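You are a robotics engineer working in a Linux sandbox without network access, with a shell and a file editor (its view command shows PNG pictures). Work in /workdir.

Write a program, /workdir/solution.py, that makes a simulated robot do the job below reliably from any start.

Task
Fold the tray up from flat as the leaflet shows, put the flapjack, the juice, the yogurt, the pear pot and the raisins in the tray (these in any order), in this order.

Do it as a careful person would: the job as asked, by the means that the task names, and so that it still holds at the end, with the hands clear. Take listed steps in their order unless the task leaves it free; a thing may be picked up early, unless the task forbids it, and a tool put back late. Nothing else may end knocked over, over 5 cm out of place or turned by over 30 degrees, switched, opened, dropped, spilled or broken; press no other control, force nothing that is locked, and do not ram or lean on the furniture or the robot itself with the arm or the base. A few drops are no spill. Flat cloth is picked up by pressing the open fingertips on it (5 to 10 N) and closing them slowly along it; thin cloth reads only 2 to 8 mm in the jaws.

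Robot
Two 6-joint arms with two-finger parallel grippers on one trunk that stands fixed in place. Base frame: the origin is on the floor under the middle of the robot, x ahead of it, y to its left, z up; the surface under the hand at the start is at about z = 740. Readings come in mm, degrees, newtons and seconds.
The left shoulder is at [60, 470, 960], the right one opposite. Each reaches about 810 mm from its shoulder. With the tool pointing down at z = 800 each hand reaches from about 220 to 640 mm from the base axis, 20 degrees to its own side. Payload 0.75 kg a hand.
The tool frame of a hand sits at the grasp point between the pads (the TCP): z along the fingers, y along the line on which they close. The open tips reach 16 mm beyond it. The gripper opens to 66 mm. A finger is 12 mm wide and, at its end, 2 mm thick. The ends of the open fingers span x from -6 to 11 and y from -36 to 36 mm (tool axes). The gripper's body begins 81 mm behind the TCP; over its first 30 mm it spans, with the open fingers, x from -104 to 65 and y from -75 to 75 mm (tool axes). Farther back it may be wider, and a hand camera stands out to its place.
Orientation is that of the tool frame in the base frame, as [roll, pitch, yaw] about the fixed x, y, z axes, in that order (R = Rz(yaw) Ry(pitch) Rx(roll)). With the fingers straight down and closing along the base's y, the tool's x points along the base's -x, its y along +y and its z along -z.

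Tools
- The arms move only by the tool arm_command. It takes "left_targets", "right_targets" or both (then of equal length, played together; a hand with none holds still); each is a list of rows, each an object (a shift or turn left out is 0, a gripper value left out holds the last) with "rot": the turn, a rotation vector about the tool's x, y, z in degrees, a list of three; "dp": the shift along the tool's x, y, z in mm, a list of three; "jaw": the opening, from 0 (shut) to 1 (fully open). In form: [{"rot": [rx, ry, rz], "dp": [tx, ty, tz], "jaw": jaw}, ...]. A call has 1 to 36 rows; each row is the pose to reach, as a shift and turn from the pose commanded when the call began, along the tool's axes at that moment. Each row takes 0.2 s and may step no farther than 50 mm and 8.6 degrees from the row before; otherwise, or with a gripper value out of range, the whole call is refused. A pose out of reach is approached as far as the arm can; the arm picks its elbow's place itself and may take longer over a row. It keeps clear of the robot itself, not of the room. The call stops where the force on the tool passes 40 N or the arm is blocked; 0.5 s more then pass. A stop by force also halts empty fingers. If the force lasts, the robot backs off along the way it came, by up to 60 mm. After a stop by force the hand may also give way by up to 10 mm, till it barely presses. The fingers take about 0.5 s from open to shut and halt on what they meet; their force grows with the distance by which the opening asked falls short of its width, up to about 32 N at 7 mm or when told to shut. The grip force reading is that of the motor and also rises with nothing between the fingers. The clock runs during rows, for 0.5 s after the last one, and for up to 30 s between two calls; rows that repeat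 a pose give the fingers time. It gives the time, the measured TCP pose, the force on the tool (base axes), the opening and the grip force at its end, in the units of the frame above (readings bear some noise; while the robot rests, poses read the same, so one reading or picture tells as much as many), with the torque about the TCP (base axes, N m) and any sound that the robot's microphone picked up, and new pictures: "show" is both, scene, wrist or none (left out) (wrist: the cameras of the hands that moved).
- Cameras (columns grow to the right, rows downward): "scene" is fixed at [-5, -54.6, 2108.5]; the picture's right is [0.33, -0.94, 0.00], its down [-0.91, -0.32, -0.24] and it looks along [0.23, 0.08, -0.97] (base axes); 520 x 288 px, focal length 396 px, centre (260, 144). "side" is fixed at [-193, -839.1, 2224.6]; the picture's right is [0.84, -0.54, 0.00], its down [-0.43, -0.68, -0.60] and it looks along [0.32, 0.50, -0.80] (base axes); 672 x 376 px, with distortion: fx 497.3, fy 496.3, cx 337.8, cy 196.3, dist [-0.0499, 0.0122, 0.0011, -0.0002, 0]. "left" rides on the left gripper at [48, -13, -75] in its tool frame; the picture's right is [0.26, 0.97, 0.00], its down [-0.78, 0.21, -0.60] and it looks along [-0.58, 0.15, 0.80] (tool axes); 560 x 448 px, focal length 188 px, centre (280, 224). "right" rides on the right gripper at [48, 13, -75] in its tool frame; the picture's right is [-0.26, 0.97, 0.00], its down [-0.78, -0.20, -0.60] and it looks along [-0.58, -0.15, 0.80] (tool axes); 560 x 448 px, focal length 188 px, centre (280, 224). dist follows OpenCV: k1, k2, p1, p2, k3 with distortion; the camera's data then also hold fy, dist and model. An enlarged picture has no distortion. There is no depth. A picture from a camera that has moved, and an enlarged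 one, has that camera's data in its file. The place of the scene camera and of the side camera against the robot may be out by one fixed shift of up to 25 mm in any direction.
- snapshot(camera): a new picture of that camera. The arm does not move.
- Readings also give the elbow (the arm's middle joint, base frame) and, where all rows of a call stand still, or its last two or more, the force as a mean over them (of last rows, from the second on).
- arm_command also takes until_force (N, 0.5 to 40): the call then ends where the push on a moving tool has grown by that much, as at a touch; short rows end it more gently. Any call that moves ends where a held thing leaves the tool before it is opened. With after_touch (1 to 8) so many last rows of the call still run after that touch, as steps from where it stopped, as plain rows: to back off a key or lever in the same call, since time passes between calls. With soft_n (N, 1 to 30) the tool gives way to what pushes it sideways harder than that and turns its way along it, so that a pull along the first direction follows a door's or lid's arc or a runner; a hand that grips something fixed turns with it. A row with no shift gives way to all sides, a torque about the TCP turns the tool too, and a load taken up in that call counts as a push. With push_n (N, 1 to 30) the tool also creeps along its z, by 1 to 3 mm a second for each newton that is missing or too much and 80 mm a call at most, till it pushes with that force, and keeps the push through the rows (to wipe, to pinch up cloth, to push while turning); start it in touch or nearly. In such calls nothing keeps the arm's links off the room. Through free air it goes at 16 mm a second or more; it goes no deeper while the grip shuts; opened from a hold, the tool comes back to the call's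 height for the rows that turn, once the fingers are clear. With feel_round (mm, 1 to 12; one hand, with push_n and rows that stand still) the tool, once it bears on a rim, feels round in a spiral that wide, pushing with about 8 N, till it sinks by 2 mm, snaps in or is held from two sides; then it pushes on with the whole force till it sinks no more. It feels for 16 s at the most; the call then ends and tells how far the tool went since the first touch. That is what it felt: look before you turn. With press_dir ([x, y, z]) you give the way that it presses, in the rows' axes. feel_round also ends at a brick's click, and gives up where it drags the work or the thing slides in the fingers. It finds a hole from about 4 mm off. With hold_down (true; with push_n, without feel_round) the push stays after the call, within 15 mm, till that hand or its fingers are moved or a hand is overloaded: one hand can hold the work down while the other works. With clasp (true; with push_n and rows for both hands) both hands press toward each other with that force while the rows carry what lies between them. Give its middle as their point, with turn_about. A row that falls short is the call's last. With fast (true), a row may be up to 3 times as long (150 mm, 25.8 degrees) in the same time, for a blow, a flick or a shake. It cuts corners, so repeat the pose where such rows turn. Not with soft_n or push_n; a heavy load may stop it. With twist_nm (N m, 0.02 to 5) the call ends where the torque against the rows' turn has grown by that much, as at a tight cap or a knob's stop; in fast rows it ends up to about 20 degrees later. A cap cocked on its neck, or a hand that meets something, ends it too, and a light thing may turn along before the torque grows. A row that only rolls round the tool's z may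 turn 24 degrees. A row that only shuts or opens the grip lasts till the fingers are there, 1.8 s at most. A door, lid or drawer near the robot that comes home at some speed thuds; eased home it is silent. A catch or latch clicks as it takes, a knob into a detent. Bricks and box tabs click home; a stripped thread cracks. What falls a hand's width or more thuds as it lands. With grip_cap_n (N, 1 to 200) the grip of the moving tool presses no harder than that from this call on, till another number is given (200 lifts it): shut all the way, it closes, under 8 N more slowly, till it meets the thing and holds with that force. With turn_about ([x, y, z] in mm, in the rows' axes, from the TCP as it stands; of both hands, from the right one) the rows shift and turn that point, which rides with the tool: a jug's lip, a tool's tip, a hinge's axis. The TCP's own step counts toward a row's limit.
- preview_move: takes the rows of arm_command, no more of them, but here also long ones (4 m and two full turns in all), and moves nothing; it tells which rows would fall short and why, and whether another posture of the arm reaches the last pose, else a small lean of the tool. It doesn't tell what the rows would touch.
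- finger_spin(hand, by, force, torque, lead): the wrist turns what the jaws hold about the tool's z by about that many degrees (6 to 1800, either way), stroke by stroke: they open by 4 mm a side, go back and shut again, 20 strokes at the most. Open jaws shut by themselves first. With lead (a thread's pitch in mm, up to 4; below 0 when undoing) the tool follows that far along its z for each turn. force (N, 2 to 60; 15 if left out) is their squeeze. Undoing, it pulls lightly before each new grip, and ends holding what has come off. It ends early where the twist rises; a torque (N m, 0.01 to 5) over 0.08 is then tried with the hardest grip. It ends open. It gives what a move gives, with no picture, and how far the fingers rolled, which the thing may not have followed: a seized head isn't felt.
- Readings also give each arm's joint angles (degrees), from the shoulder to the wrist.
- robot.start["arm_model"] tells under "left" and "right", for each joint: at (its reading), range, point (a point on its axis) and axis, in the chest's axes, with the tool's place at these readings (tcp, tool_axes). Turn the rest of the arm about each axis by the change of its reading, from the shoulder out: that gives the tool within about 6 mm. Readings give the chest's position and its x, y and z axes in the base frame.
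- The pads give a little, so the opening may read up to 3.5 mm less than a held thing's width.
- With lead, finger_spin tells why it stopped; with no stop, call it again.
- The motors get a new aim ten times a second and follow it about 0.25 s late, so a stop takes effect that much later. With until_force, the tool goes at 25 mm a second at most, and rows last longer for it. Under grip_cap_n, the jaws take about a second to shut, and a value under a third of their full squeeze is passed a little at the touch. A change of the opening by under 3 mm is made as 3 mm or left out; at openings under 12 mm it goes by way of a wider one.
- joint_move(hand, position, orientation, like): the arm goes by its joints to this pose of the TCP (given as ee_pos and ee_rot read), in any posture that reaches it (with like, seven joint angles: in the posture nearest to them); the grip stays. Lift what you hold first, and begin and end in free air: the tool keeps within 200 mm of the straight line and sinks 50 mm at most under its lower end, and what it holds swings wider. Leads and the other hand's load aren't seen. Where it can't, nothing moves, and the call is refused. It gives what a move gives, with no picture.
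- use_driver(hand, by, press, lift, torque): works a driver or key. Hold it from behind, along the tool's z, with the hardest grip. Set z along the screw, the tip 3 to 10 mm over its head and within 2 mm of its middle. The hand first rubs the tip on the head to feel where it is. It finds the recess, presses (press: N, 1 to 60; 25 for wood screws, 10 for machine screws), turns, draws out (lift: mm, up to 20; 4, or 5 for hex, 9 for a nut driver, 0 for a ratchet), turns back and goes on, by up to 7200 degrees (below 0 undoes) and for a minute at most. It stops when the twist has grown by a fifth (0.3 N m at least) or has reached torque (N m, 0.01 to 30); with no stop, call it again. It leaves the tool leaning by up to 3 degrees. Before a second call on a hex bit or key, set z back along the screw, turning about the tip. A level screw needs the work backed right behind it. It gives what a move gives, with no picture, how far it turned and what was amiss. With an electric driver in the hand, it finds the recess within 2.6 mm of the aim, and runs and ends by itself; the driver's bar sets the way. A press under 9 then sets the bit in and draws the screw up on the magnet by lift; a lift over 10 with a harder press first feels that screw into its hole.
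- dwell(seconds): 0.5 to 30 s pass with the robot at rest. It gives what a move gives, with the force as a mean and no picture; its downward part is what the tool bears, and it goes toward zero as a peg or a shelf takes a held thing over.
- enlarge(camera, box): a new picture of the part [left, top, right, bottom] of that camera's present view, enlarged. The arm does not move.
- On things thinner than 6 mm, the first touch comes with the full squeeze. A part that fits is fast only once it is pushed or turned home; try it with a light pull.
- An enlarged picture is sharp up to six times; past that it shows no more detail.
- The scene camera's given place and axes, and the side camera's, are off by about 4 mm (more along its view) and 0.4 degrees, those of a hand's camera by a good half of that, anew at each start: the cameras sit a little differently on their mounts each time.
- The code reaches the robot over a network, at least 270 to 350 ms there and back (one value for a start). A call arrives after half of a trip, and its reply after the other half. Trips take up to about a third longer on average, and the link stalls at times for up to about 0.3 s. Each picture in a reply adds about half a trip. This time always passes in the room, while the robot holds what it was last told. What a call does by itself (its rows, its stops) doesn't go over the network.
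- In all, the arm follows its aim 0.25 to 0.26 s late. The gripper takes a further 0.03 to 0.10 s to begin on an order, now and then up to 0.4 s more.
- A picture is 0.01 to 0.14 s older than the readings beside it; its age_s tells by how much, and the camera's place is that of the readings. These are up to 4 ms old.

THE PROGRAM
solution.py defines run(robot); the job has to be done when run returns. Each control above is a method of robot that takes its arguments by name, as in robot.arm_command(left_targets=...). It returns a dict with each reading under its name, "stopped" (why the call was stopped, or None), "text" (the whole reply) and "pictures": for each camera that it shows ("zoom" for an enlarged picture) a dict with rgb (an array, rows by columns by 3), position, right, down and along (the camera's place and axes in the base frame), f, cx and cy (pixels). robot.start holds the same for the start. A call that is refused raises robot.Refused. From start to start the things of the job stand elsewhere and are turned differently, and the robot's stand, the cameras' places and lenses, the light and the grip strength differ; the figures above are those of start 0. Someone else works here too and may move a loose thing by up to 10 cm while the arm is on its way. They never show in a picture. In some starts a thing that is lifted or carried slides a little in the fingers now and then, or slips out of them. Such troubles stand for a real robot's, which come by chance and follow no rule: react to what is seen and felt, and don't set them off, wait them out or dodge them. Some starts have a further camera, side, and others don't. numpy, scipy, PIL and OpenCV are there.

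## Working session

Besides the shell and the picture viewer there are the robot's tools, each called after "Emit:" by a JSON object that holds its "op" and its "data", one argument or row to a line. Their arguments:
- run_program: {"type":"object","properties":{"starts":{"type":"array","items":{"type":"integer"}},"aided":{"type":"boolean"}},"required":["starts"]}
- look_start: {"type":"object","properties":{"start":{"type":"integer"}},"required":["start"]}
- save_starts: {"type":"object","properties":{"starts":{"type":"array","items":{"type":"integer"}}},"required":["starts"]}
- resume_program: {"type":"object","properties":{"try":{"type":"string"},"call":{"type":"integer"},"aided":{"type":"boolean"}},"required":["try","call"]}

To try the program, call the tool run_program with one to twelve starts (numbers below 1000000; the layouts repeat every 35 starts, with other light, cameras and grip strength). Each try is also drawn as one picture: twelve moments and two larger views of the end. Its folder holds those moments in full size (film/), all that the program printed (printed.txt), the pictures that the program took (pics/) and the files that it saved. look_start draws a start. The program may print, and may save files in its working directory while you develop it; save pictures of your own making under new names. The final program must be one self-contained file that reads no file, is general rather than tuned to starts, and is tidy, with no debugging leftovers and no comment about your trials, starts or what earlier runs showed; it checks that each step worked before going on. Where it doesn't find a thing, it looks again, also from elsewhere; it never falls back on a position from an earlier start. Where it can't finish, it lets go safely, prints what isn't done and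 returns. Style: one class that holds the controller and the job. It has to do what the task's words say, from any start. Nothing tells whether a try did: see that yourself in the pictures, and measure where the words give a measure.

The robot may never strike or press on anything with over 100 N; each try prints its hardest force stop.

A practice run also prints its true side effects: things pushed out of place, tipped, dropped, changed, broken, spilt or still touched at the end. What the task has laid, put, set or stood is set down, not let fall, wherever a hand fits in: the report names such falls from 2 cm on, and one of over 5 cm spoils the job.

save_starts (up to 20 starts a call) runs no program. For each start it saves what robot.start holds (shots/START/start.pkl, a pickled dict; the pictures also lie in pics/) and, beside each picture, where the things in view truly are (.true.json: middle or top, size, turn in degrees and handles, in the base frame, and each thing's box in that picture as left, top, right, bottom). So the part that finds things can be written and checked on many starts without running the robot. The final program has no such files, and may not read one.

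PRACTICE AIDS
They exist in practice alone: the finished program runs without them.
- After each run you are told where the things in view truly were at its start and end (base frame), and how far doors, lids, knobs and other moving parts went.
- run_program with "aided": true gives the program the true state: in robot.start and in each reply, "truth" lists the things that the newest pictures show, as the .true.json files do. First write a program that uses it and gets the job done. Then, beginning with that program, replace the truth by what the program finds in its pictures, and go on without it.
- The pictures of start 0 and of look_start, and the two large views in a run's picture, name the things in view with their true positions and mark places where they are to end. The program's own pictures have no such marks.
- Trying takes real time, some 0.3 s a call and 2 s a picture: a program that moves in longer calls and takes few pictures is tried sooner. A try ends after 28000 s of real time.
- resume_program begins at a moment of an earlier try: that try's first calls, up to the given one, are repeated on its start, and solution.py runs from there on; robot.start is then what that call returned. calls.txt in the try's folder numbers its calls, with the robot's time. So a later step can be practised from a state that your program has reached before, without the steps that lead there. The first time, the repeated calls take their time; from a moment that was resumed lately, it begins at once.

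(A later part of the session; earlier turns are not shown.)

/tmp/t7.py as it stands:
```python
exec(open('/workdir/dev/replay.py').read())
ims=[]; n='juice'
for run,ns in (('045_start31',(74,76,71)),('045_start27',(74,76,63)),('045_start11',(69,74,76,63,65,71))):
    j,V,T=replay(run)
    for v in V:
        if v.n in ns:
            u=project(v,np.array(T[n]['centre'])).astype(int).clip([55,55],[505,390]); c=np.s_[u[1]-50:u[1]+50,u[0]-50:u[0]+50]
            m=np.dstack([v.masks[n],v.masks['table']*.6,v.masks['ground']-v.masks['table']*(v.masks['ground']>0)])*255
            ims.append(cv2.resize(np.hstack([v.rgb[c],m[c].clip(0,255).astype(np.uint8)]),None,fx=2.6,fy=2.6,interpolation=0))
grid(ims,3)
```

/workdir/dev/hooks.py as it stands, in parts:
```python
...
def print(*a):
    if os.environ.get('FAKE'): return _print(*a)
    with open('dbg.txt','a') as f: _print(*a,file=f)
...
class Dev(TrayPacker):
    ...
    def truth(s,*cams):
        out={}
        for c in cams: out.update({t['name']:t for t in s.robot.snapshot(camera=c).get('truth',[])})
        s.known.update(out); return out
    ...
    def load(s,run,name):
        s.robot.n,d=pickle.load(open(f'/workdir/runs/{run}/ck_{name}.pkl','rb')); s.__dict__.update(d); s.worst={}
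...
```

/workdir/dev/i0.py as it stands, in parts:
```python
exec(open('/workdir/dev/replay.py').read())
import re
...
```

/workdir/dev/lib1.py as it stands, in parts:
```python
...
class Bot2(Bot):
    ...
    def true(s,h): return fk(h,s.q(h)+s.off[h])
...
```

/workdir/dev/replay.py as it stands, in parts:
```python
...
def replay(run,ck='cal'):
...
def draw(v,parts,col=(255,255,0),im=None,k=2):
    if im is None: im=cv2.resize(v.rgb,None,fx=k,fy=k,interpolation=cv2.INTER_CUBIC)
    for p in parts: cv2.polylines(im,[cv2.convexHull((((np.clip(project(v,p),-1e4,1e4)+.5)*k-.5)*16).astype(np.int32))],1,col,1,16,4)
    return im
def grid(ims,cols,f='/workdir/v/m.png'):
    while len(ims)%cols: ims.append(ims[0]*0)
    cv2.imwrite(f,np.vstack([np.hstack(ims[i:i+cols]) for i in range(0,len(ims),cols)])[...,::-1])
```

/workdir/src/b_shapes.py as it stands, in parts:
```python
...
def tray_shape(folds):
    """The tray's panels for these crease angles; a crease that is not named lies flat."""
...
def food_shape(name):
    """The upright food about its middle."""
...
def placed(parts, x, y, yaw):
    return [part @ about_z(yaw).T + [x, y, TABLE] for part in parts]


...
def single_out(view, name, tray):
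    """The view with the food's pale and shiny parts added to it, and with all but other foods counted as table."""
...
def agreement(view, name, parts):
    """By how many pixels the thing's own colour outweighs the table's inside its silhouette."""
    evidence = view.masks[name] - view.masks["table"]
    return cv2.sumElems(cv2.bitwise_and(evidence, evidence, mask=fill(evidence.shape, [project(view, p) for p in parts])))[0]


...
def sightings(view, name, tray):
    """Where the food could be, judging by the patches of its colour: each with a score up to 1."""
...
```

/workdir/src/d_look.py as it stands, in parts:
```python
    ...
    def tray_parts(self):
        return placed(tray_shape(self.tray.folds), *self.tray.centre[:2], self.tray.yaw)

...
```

```bash
cd /workdir && grep -n -A14 "CARRY raisins 62" runs/054_start15/dbg.txt | cut -c1-330; cat > dev/i1.py <<'E'
exec(open('/workdir/dev/replay.py').read())
j,V,T=replay('054_start15','survey')
ims=[]
for v in V:
    if 62<v.n<89:
        s=sightings(v,'raisins',j.tray_parts()); print(v.n,v.camera,[(x.position,round(x.score,2),round(x.R[2,2])) for x in s])
        f=j.foods['raisins']; im=draw(v,[f.position+p@f.R.T for p in food_shape('raisins')],k=1); cv2.putText(im,str(v.n),(3,14),0,.5,(255,255,0),1); ims.append(im)
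ims=ims[:4]
j,V,T=replay('054_start15','539')
for v in V:
    if 545<v.n<552:
        im=draw(v,j.tray_parts(),k=1); cv2.putText(im,str(v.n),(3,14),0,.5,(255,255,0),1); ims.append(im); ims.append(np.uint8(255*np.dstack([v.masks['tray'],v.masks['table'],v.masks['juice']])))
        print([agreement(v,'tray',placed(tray_shape(j.tray.folds),*p)) for p in ([396.8, -38.2, -91.3],[395.7, -85.3, -91.3])])
grid(ims,3)
E
python3 dev/i1.py
```

```text
9:CARRY raisins 62
10-MOVED raisins [203.5 178.5 776. ] [203.6 179.  776. ]
11-MOVED raisins [203.6 179.  776. ] [203.3 178.5 776. ]
12-MOVED raisins [203.3 178.5 776. ] [203.1 178.8 776. ]
13-   !! 89 left hand out of reach, approached as far as the arm can: row 5 (row 5: the arm would meet the robot's body; short by 3.0 mm and 0.0 degrees)
14-SETBACK a move ended early: out of reach
15-CARRY pear pot 89
16-PLAN pear pot right w 56 lean 0 gcost 1 cost 5 from [ 388.  -429.9  764. ] to [ 360. -500.  764.] spin 0 lift 25 25 t 144.4
17- 99 held    err [-1.7 -0.4 -2.2] y -0.4 z 23.8 w 49.4 6.2
18-101 low     err [-0.1 -0.4 -0.4] y -0.4 z 35.4 w 49.4 7.2
19-102 down    err [-0.9 -0.8  1. ] y -0.8 z 23.3 w 49.4 6.8
20-  seen pear pot [ 361.5 -500.6  764. ] -2 1.0 0.95 true [360.0, -502.0, 764.0] -44.0 0
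21-CARRY flapjack 105
22-PLAN flapjack right w 36 lean 0 gcost 11 cost 21 from [ 515.8 -145.9  751. ] to [ 520. -380.  751.] spin 0 lift 25 35 t 165.8
23-112 held    err [-1.6  0.1 -1.6] y 0.4 z 1.4 w 35.7 4.4
64 left [(array([199.1, 171.6, 776. ]), 0.79, 1), (array([174.3, 145.4, 752. ]), 0.34, 0), (array([197.9, 171.7, 766. ]), 0.71, 0)]
66 left [(array([198.5, 172. , 776. ]), 0.55, 1), (array([184.7, 139.4, 752. ]), 0.43, 0), (array([197.3, 169.9, 766. ]), 0.59, 0)]
70 left [(array([203.6, 179. , 776. ]), 0.92, 1), (array([187.4, 166.8, 752. ]), 0.35, 0), (array([194.9, 171.6, 766. ]), 0.76, 0)]
72 left [(array([199.4, 172.9, 776. ]), 0.81, 1), (array([190.1, 175.2, 752. ]), 0.39, 0), (array([197.6, 172.1, 766. ]), 0.72, 0)]
74 left [(array([201.7, 175.3, 776. ]), 0.58, 1), (array([187.3, 137.4, 752. ]), 0.47, 0), (array([197.2, 169.7, 766. ]), 0.59, 0)]
78 left [(array([203.3, 178.5, 776. ]), 0.88, 1), (array([186.7, 164.9, 752. ]), 0.37, 0), (array([197.6, 171.5, 766. ]), 0.71, 0)]
80 left [(array([203.6, 179.6, 776. ]), 0.78, 1), (array([175.8, 151.1, 752. ]), 0.35, 0), (array([197.2, 172.4, 766. ]), 0.7, 0)]
82 left [(array([200.1, 173.5, 776. ]), 0.57, 1), (array([184.6, 144.3, 752. ]), 0.43, 0), (array([186.3, 158.2, 766. ]), 0.47, 0)]
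86 left [(array([203.1, 178.8, 776. ]), 0.86, 1), (array([185.2, 164.8, 752. ]), 0.37, 0), (array([196.3, 171.1, 766. ]), 0.69, 0)]
88 left [(array([199.8, 172.8, 776. ]), 0.78, 1), (array([190.6, 175.3, 752. ]), 0.39, 0), (array([197.8, 172.2, 766. ]), 0.71, 0)]
[19337.488636190654, 18472.698678983375]
```

View /workdir/v/m.png

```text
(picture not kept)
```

```bash
cd /workdir && cat > dev/i1.py <<'E'
exec(open('/workdir/dev/replay.py').read())
j,V,T=replay('054_start15','survey')
ims=[]
for v in V:
    if v.n in(64,66):
        f=j.foods['raisins']; print(v.truth.get('raisins')); s=single_out(v,'raisins',j.tray_parts())
        for a in (v.rgb,np.uint8(255*np.dstack([v.masks['tray'],v.masks['table'],v.masks['raisins']])),np.uint8(255*np.dstack([0*v.masks['tray'],s.masks['table'],s.masks['raisins']]))):
            ims.append(cv2.resize(a[:200,220:400],None,fx=3,fy=3,interpolation=0))
grid(ims,3)
E
python3 dev/i1.py
```

```text
{'name': 'raisins', 'centre': [208.0, 176.0, 776.0], 'size': [52.0, 24.0, 72.0], 'yaw': -131.0, 'tilt': 0, 'foot_top_z': [740.0, 812.0]}
{'name': 'raisins', 'centre': [208.0, 176.0, 776.0], 'size': [52.0, 24.0, 72.0], 'yaw': -131.0, 'tilt': 0, 'foot_top_z': [740.0, 812.0]}
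```

View /workdir/v/m.png

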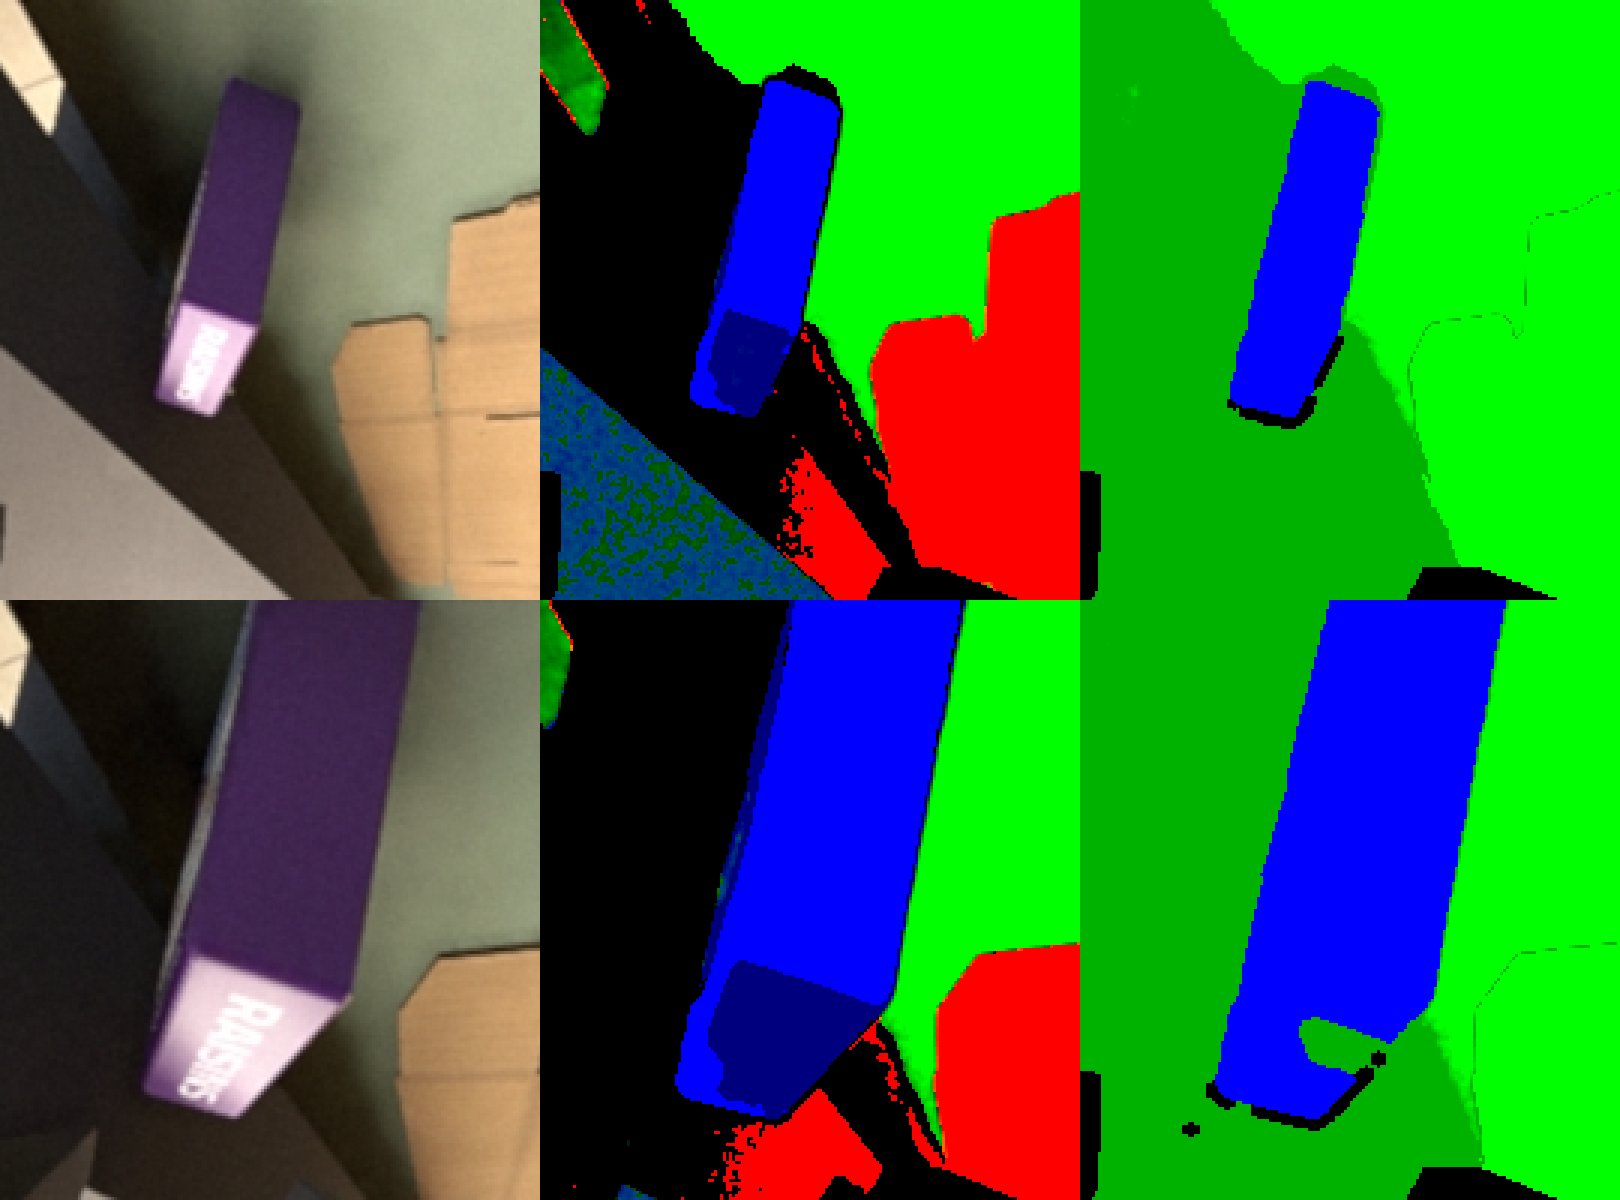

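```bash
cd /workdir && ls -lt dev | head -14; cat dev/t7.py dev/t8.py dev/t9.py dev/fake.py; nproc; ls shots | wc -l
```

```text
total 256
-rw-r--r-- 1 agent agent  505 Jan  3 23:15 i1.py
-rw-r--r-- 1 agent agent  927 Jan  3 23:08 i0.py
-rw-r--r-- 1 agent agent 8532 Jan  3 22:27 hooks.py
-rw-r--r-- 1 agent agent 1165 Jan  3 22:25 h2.py
-rw-r--r-- 1 agent agent   66 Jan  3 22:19 all.py
-rw-r--r-- 1 agent agent 1338 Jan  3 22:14 h1.py
-rw-r--r-- 1 agent agent  343 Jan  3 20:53 g4.py
drwxr-xr-x 2 agent agent 4096 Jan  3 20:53 src_bak_047
-rw-r--r-- 1 agent agent 1382 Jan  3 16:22 g3.py
-rw-r--r-- 1 agent agent 1350 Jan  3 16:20 replay.py
-rw-r--r-- 1 agent agent  628 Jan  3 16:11 g2.py
-rw-r--r-- 1 agent agent 1204 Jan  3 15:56 crop.py
-rw-r--r-- 1 agent agent  790 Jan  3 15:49 g1.py
import sys
exec(open('dev/lib0.py').read()); exec(open('dev/lib2.py').read())
np.set_printoptions(precision=2)
for f in sys.argv[3:]:
    L=pickle.load(open(f,'rb')); h=sys.argv[1]; print(f); last=None
    for e in L[:int(sys.argv[2])]:
        q=ik(h,e[h+'_ee_pos'],rpy(e[h+'_ee_rot'])); c=ik(h,*e['cmd'][h]); p,R=fk(h,q+CAL[31][h])
        print(e['t'],'q',q,'cmd-q',c-q,'tip',p+R@[2.5,0,16],'F',e[h+'_ft_force'])
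exec(open('dev/lib0.py').read()); exec(open('dev/lib2.py').read())
np.set_printoptions(precision=2)
def grav(h,q):
    def U(q):
        sg=1 if h=='right' else -1
        R=Rz(sg*q[0])@Ry(q[1]); e=R@[59.6,0,300]; R=R@Ry(q[2]); w=e+R@[0,0,300.]; R=R@Rz(sg*q[3])@Ry(q[4])@Rz(sg*q[5])
        return 9.81e-3*(0.8*0.65*e[2]+0.75*(e[2]+0.5*(w[2]-e[2]))+1.0*(w+R@[-10,0,85.])[2])
    return np.array([(U(q+0.01*np.eye(6)[i])-U(q))/np.radians(0.01) for i in range(6)])
for st in (31,4):
    d=pickle.load(open(f'runs/011_start{st}/fr.pkl','rb'))
    for h in ('left','right'):
        rows=[]
        for a,e in zip(d,d[1:]):
            a=a[h]; e=e[h]
            if e['short']: continue
            q=ik(h,*e['pose']); q0=ik(h,*a['pose']); qs=[a['qs'][-1]]+list(e['qs'])
            rows.append((qs[-1]-q,np.sign(qs[-1]-qs[-2]),np.abs(q-q0),grav(h,q),np.abs(qs[-1]-qs[-2]),np.sign(q-q0)))
        E,D,Mv,G,V,D2=[np.array(x) for x in zip(*rows)]
        print(st,h)
        for j in range(6):
            ok=(Mv[:,j]>0.25)&(D[:,j]==D2[:,j])&(V[:,j]>0.15)
            A=np.c_[D[ok,j],np.ones(ok.sum())]; x=np.linalg.lstsq(A,E[ok,j],rcond=None)[0]; r1=np.std(A@x-E[ok,j])
            g=G[ok,j]-G[ok,j].mean()
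            A=np.c_[A,g,D[ok,j]*g,D[ok,j]*np.minimum(V[ok,j],4)]; y=np.linalg.lstsq(A,E[ok,j],rcond=None)[0]
            print('  J',j+1,ok.sum(),x,round(r1,3),'|',y,round(np.std(A@y-E[ok,j]),3),'G',G[ok,j].mean().round(2),G[ok,j].std().round(2))
exec(open('/workdir/dev/cview.py').read().split("if __name__")[0])
import pickle
T=[]
for i,h in((1,'right'),(1,'left'),(13,'right'),(22,'left')):
    s=pickle.load(open(f'/workdir/shots/{i}/start.pkl','rb')); p=s['pictures'][h]
    R=Rotation.from_euler('xyz',s[h+'_ee_rot'],degrees=True).as_matrix(); A=np.column_stack([p['right'],p['down'],p['along']])
    v=SimpleNamespace(position=R.T@(p['position']-s[h+'_ee_pos']),axes=R.T@A,f=p['f'],centre=np.array([p['cx'],p['cy']])-.5)
    print(v.position,v.axes.T.round(3).tolist())
    m=fill((448,560),[project(v,finger(k,66)) for k in(1,-1)]); im=p['rgb'].copy()
    cv2.drawContours(im,cv2.findContours(m,0,1)[0],-1,(255,0,0),1); T.append(im)
cv2.imwrite('/workdir/v/m.png',np.vstack([np.hstack(T[:2]),np.hstack(T[2:])])[...,::-1])
import os,sys; os.environ['FAKE']='1'
import numpy as np, pickle
sys.path.insert(0,'/workdir'); os.chdir('/tmp')
import solution as S
from scipy.spatial.transform import Rotation
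class Fake:
    class Refused(Exception): pass
    def __init__(s):
        s.start=pickle.load(open('/workdir/shots/31/start.pkl','rb')); s.st=dict(s.start); s.st['text']=''
        s.T=[dict(name='tray',centre=[float(os.environ.get('X',395)),float(os.environ.get('Y',-45)),741],yaw=float(os.environ.get('A',-90)),tilt=0)]; s.start['truth']=s.T; s.t=0
    def put(s,h,p,R): s.st[h+'_ee_pos']=list(p); s.st[h+'_ee_rot']=list(Rotation.from_matrix(R).as_euler('xyz',degrees=True))
    def joint_move(s,hand,position,orientation,like): s.put(hand,position,Rotation.from_euler('xyz',orientation,degrees=True).as_matrix()); s.cmd=getattr(s,'cmd',{}); s.cmd[hand]=(np.array(position),Rotation.from_euler('xyz',orientation,degrees=True).as_matrix()); s.t+=3; return dict(s.st)
    def arm_command(s,**kw):
        for h in('left','right'):
            if h+'_targets' in kw:
                r=kw[h+'_targets'][-1]; p,R=s.cmd[h]; s.cmd[h]=(p+R@r['dp'],R@S.turn(r['rot'])); s.put(h,*s.cmd[h]); n=len(kw[h+'_targets'])
        s.t+=.2*n+.9; return dict(s.st)
    def dwell(s,seconds): s.t+=seconds; return dict(s.st)
    def snapshot(s,camera): return dict(truth=s.T,pictures=s.start['pictures'],text='')
    def enlarge(s,**k): return {}
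S.Dev.quiet=True; f=Fake(); S.run(f); print('time',f.t)
2
35
```

```bash
cd /workdir && cat dev/h1.py dev/h2.py dev/g3.py; grep -l "table_spots" dev/*.py /tmp/*.py 2>/dev/null; ls shots/15; ls shots/15/pics
```

```text
def roll(j,hand):
    def finger(x, z, lean, opening=OPENING):
        R = j.stance(hand, lean, 0, -90)
        return goal(j.spot(hand, x + opening / 2 * cos(lean), 0, z - opening / 2 * sin(lean)), R, opening)
    j.steer(hand)
    j.move(hand, finger(205, 125, 50), finger(195, 72, 50), free=True)
    j.move(hand, finger(160, 76, 50), finger(135, 88, 50), finger(110, 95, 50), step=15)
    for w in ([(90,92,50),(75,82,50)],[(68,68,44)],[(67,54,33,59)],[(69,42,22,52)],[(74,30,12,44)],[(82,20,4,36)],[(88,11,0,30)]):
        j.move(hand,*(finger(*a) for a in w),step=7,angle=4); j.note(str(w[-1][1]),hand)
    j.move(hand,goal(j.spot(hand,109.8,0,12),jaw=0),goal(),goal(),step=4)
    j.note('pinched',hand); print(j.reply[hand+'_finger_force'])
    j.move(hand,goal(j.tip(hand),push=-27*UP),goal()); j.note('push',hand)
    for cap in (20,14,10,7):
        j.move(hand,goal(),goal(),goal(),grip_cap_n=cap); j.note(f'cap{cap} {j.reply[hand+"_finger_force"]}',hand)
    j.move(hand,goal(j.tip(hand),push=-3*UP),goal(jaw=30),goal(),goal(push=np.zeros(3)),goal(j.spot(hand,108,0,80)),grip_cap_n=200); j.note('off',hand)
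def exp(j):
    j.load('048_start27','slid'); j.robot.n=302; j.reply=j.robot.start; j.resync('left'); j.resync('right'); h='left'
    j.inspect(h); j.set_tray([393,-41.6,-88.5]); roll(j,h); j.inspect(h); j.press_top(h)
import re
def exp(j):
    for h in SIDE: j.rest(h)
    h='left'; out=[]; first=True
    for jaw in (66,30):
      for lean,heading,roll in [(0,0,0),(0,0,180),(0,0,90),(0,0,135),(0,0,228),(20,0,180),(20,48,228),(40,48,228),(40,0,180),(30,0,90)]:
        R=axes([-tan(lean)*cos(heading),-tan(lean)*sin(heading),-1],[cos(roll),sin(roll),0])
        try: j.jump(h,np.array([330,176,TABLE+200.]),R)
        except Exception as e: print(e); continue
        if j.arms[h].jaw!=jaw: j.grip(h,jaw)
        p0,R0=j.arms[h].commanded; res=[]
        for z in (20,45,70,95):
            xs=np.arange(305,160,-4.)[:36]
            rep=j.robot.preview_move(left_targets=[{'dp':(R0.T@(np.array([x,176,TABLE+z])-R@TIPS-p0)).tolist(),'jaw':jaw/66} for x in xs])
            if first: print(list(rep),rep['text'][:700]); first=False
            m=re.search(r"row (\d+)",rep['text']); x=xs[int(m.group(1))-1] if m else None
            gap=distance(np.array([x,176,TABLE+z])-R@TIPS+hand_points(h,jaw)@R.T,[block(*PLATE)]) if m else -1
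            res.append((x,round(gap))); out.append((jaw,R,z,x))
        print(jaw,lean,heading,roll,res)
    pickle.dump(out,open('guard.pkl','wb'))
def prep(j):
    for h in SIDE: j.rest(h)
    views=j.survey(FOODS,j.calibrate(),4); j.map_table(views); pose=j.working_pose()
    print('tray',j.tray,j.truth('scene').get('tray'),'pose',pose,'views',len(views),'t',j.reply['t']); j.save('survey')
    j.clear_room(j.work_room(pose)+j.slide_room(pose)); j.save('clear')
    for k in range(3):
        j.slide_blank(pose); t=j.truth('right').get('tray',{}); print('slid',j.tray.centre,j.tray.yaw,t.get('centre'),t.get('yaw'),'t',j.reply['t'])
        if np.all(np.abs(np.r_[j.tray.centre[:2],j.tray.yaw]-pose)<[6,12,3]): break
    j.rest('right'); j.save('slid')
def exp(j):
    prep(j); h='right'; I=j.cheat_inspect
    for s in (1,-1):
        j.hold_down('left',5,-20*s); I(h,'start')
        j.peel(h,110,182.5,97*s,45,30); I(h,'peeled'); j.start_wall(h,s); I(h,'started'); j.raise_wall(h,s,20); I(h,'raised')
        if s==1: j.let_go('left')
    for s in (1,-1): j.fold_ear(h,s); I(h,'ear')
    j.let_go('left'); j.save('walls'); j.hold_down('right',30,0); h='left'; I(h)
    for s in (1,-1): j.fold_ear(h,s); I(h,'ear')
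    for h in('left','right'):
        if h=='right': j.let_go('right'); j.save('leftend'); j.hold_down('left',30,0); I(h)
        j.peel(h,169.7,224.5,0,65,18); I(h,'peeled'); j.raise_end(h); I(h,'raised'); j.roll_end(h); I(h,'rolled'); j.press_top(h); I(h,'pressed')
    j.let_go('left'); j.save('folded')
pics
start.pkl
000_left.json
000_left.png
000_left.true.json
000_right.json
000_right.png
000_right.true.json
000_scene.json
000_scene.png
000_scene.true.json
000_side.json
000_side.png
000_side.true.json
```

```bash
cd /workdir && python3 - <<'E'
import json,glob
for s in sorted(int(x.split('/')[1]) for x in glob.glob('shots/*')):
    T={}
    for f in glob.glob(f'shots/{s}/pics/*.true.json'):
        d=json.load(open(f)); d=d if isinstance(d,list) else d.get('things',d)
        for t in d: T[t['name']]=t
    if s==15: print(list(T))
    print(s,' '.join(f"{n[:2]}({T[n]['centre'][0]:.0f},{T[n]['centre'][1]:.0f},{T[n].get('yaw',0):.0f})" if n in T else n[:2]+'?' for n in('tray','flapjack','pear pot','raisins','yogurt','juice')))
E
```

```text
0 tr(395,-49,-124) fl(586,-163,88) pe(494,-319,117) ra(524,276,59) yo(283,-332,152) ju(325,346,179)
1 tr(399,-75,-62) fl(432,-434,78) pe(323,-331,-133) ra(444,427,57) yo(666,-229,173) ju(460,288,140)
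2 tr(395,-61,97) fl(547,-313,25) pe(268,-413,18) ra(218,156,-76) yo(382,-321,-11) ju(374,277,-137)
3 tr(478,-33,85) fl(598,-297,-132) pe(446,-354,-98) ra(599,230,-77) yo(706,-280,161) ju(630,300,-84)
4 tr(399,8,-87) fl(351,-295,160) pe(466,-293,93) ra(253,297,-20) yo(421,-471,13) ju(362,314,-126)
5 tr(327,-17,116) fl(391,-387,-19) pe(543,-258,-171) ra(379,352,166) yo(297,-251,-6) ju(474,324,-51)
6 tr(443,39,114) fl(592,-248,30) pe(402,-343,-86) ra(562,336,-74) yo(706,-302,65) ju(400,371,-29)
7 tr(423,-91,72) fl(472,-526,-112) pe(297,-388,-168) ra(246,323,156) yo(494,-342,45) ju(259,2,63)
8 tr(475,-3,-95) fl(619,-372,-35) pe(489,-328,-107) ra(471,314,115) yo(607,-282,-3) ju(363,219,77)
9 tr(331,-100,95) fl(598,-344,9) pe(424,-430,-29) ra(500,271,-16) yo(336,-348,49) ju(283,174,173)
10 tr(332,-153,-71) fl(410,-604,141) pe(358,-448,140) ra(380,284,-159) yo(235,-479,126) ju(473,258,-134)
11 tr(281,-92,-105) fl(446,-327,150) pe(423,-514,51) ra(338,216,-173) yo(295,-381,-62) ju(417,224,81)
12 tr(372,-11,-86) fl(521,-274,59) pe(437,-279,-81) ra(302,339,8) yo(543,-3,-131) ju(460,353,61)
13 tr(483,-32,-88) fl(406,-369,130) pe(333,-54,161) ra(631,182,12) yo(612,-283,-141) ju(372,257,19)
14 tr(407,-75,75) fl(542,-423,-111) pe(505,-327,62) ra(335,229,23) yo(424,-357,31) ju(407,271,146)
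['tray', 'flapjack', 'tray inside', 'juice', 'yogurt', 'pear pot', 'raisins', 'tray left wall top', 'tray left outer wall', 'tray left inner wall', 'tray left back ear', 'tray left front ear', 'tray back wall', 'tray front wall', 'tray right back ear', 'tray right inner wall']
15 tr(326,-91,-94) fl(516,-149,-21) pe(388,-432,-44) ra(208,176,-131) yo(266,-418,-125) ju(393,282,-75)
16 tr(460,-167,-96) fl(638,-347,40) pe(311,-385,154) ra(559,127,62) yo(616,-134,-76) ju(474,314,172)
17 tr(372,-16,71) fl(545,-374,-80) pe(311,-308,85) ra(232,223,-48) yo(430,-411,13) ju(459,252,32)
18 tr(297,-120,-60) fl(319,-422,-154) pe(525,-228,-6) ra(518,18,20) yo(421,-480,32) ju(482,217,-105)
19 tr(448,-37,-94) fl(368,-350,151) pe(498,-467,61) ra(263,116,47) yo(599,-158,28) ju(297,285,-144)
20 tr(442,-29,-75) fl(656,-207,21) pe(607,-385,50) ra(501,314,-119) yo(344,-278,60) ju(299,339,-116)
21 tr(495,23,-75) fl(654,-282,-169) pe(435,-371,51) ra(492,333,133) yo(574,-377,99) ju(393,293,-29)
22 tr(353,-89,-91) fl(492,-375,-85) pe(291,-379,122) ra(599,-131,11) yo(609,-227,-33) ju(315,308,17)
23 tr(402,-79,139) fl(542,-415,174) pe(334,-514,-144) ra(327,307,113) yo(330,-370,-162) ju(473,291,-93)
24 tr(436,-202,-90) fl(611,-512,-115) pe(277,-439,44) ra(339,90,-152) yo(592,-320,-169) ju(348,199,-65)
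25 tr(432,-184,-74) fl(586,-434,-108) pe(388,-462,-121) ra(361,227,111) yo(535,-538,129) ju(438,199,-11)
26 tr(312,46,121) fl(462,-390,-115) pe(247,-363,123) ra(468,292,138) yo(373,-301,-154) ju(256,324,-117)
27 tr(409,-243,-57) fl(380,-602,102) pe(370,-457,58) ra(356,271,121) yo(260,-460,-173) ju(230,170,-96)
28 tr(427,-76,-98) fl(416,-440,-109) pe(626,-411,-124) ra(410,251,-27) yo(473,-553,-52) ju(307,143,-55)
29 tr(452,-85,-84) fl(586,-369,67) pe(366,-298,-88) ra(362,374,109) yo(689,-225,-146) ju(607,260,30)
30 tr(378,-102,-129) fl(543,-347,-123) pe(284,-362,47) ra(397,166,-141) yo(369,-400,2) ju(311,243,73)
31 tr(396,-55,-91) fl(475,-439,65) pe(301,-353,-169) ra(366,260,171) yo(352,-473,-104) ju(430,334,59)
32 tr(285,-130,-73) fl(539,-403,31) pe(288,-408,90) ra(526,3,-126) yo(213,-368,-95) ju(392,244,32)
33 tr(290,9,-99) fl(495,-312,-114) pe(569,-149,41) ra(398,282,-75) yo(227,-267,-60) ju(513,278,46)
34 tr(351,-39,74) fl(409,-350,-175) pe(501,-273,12) ra(483,254,94) yo(509,-356,-141) ju(550,323,-14)
```

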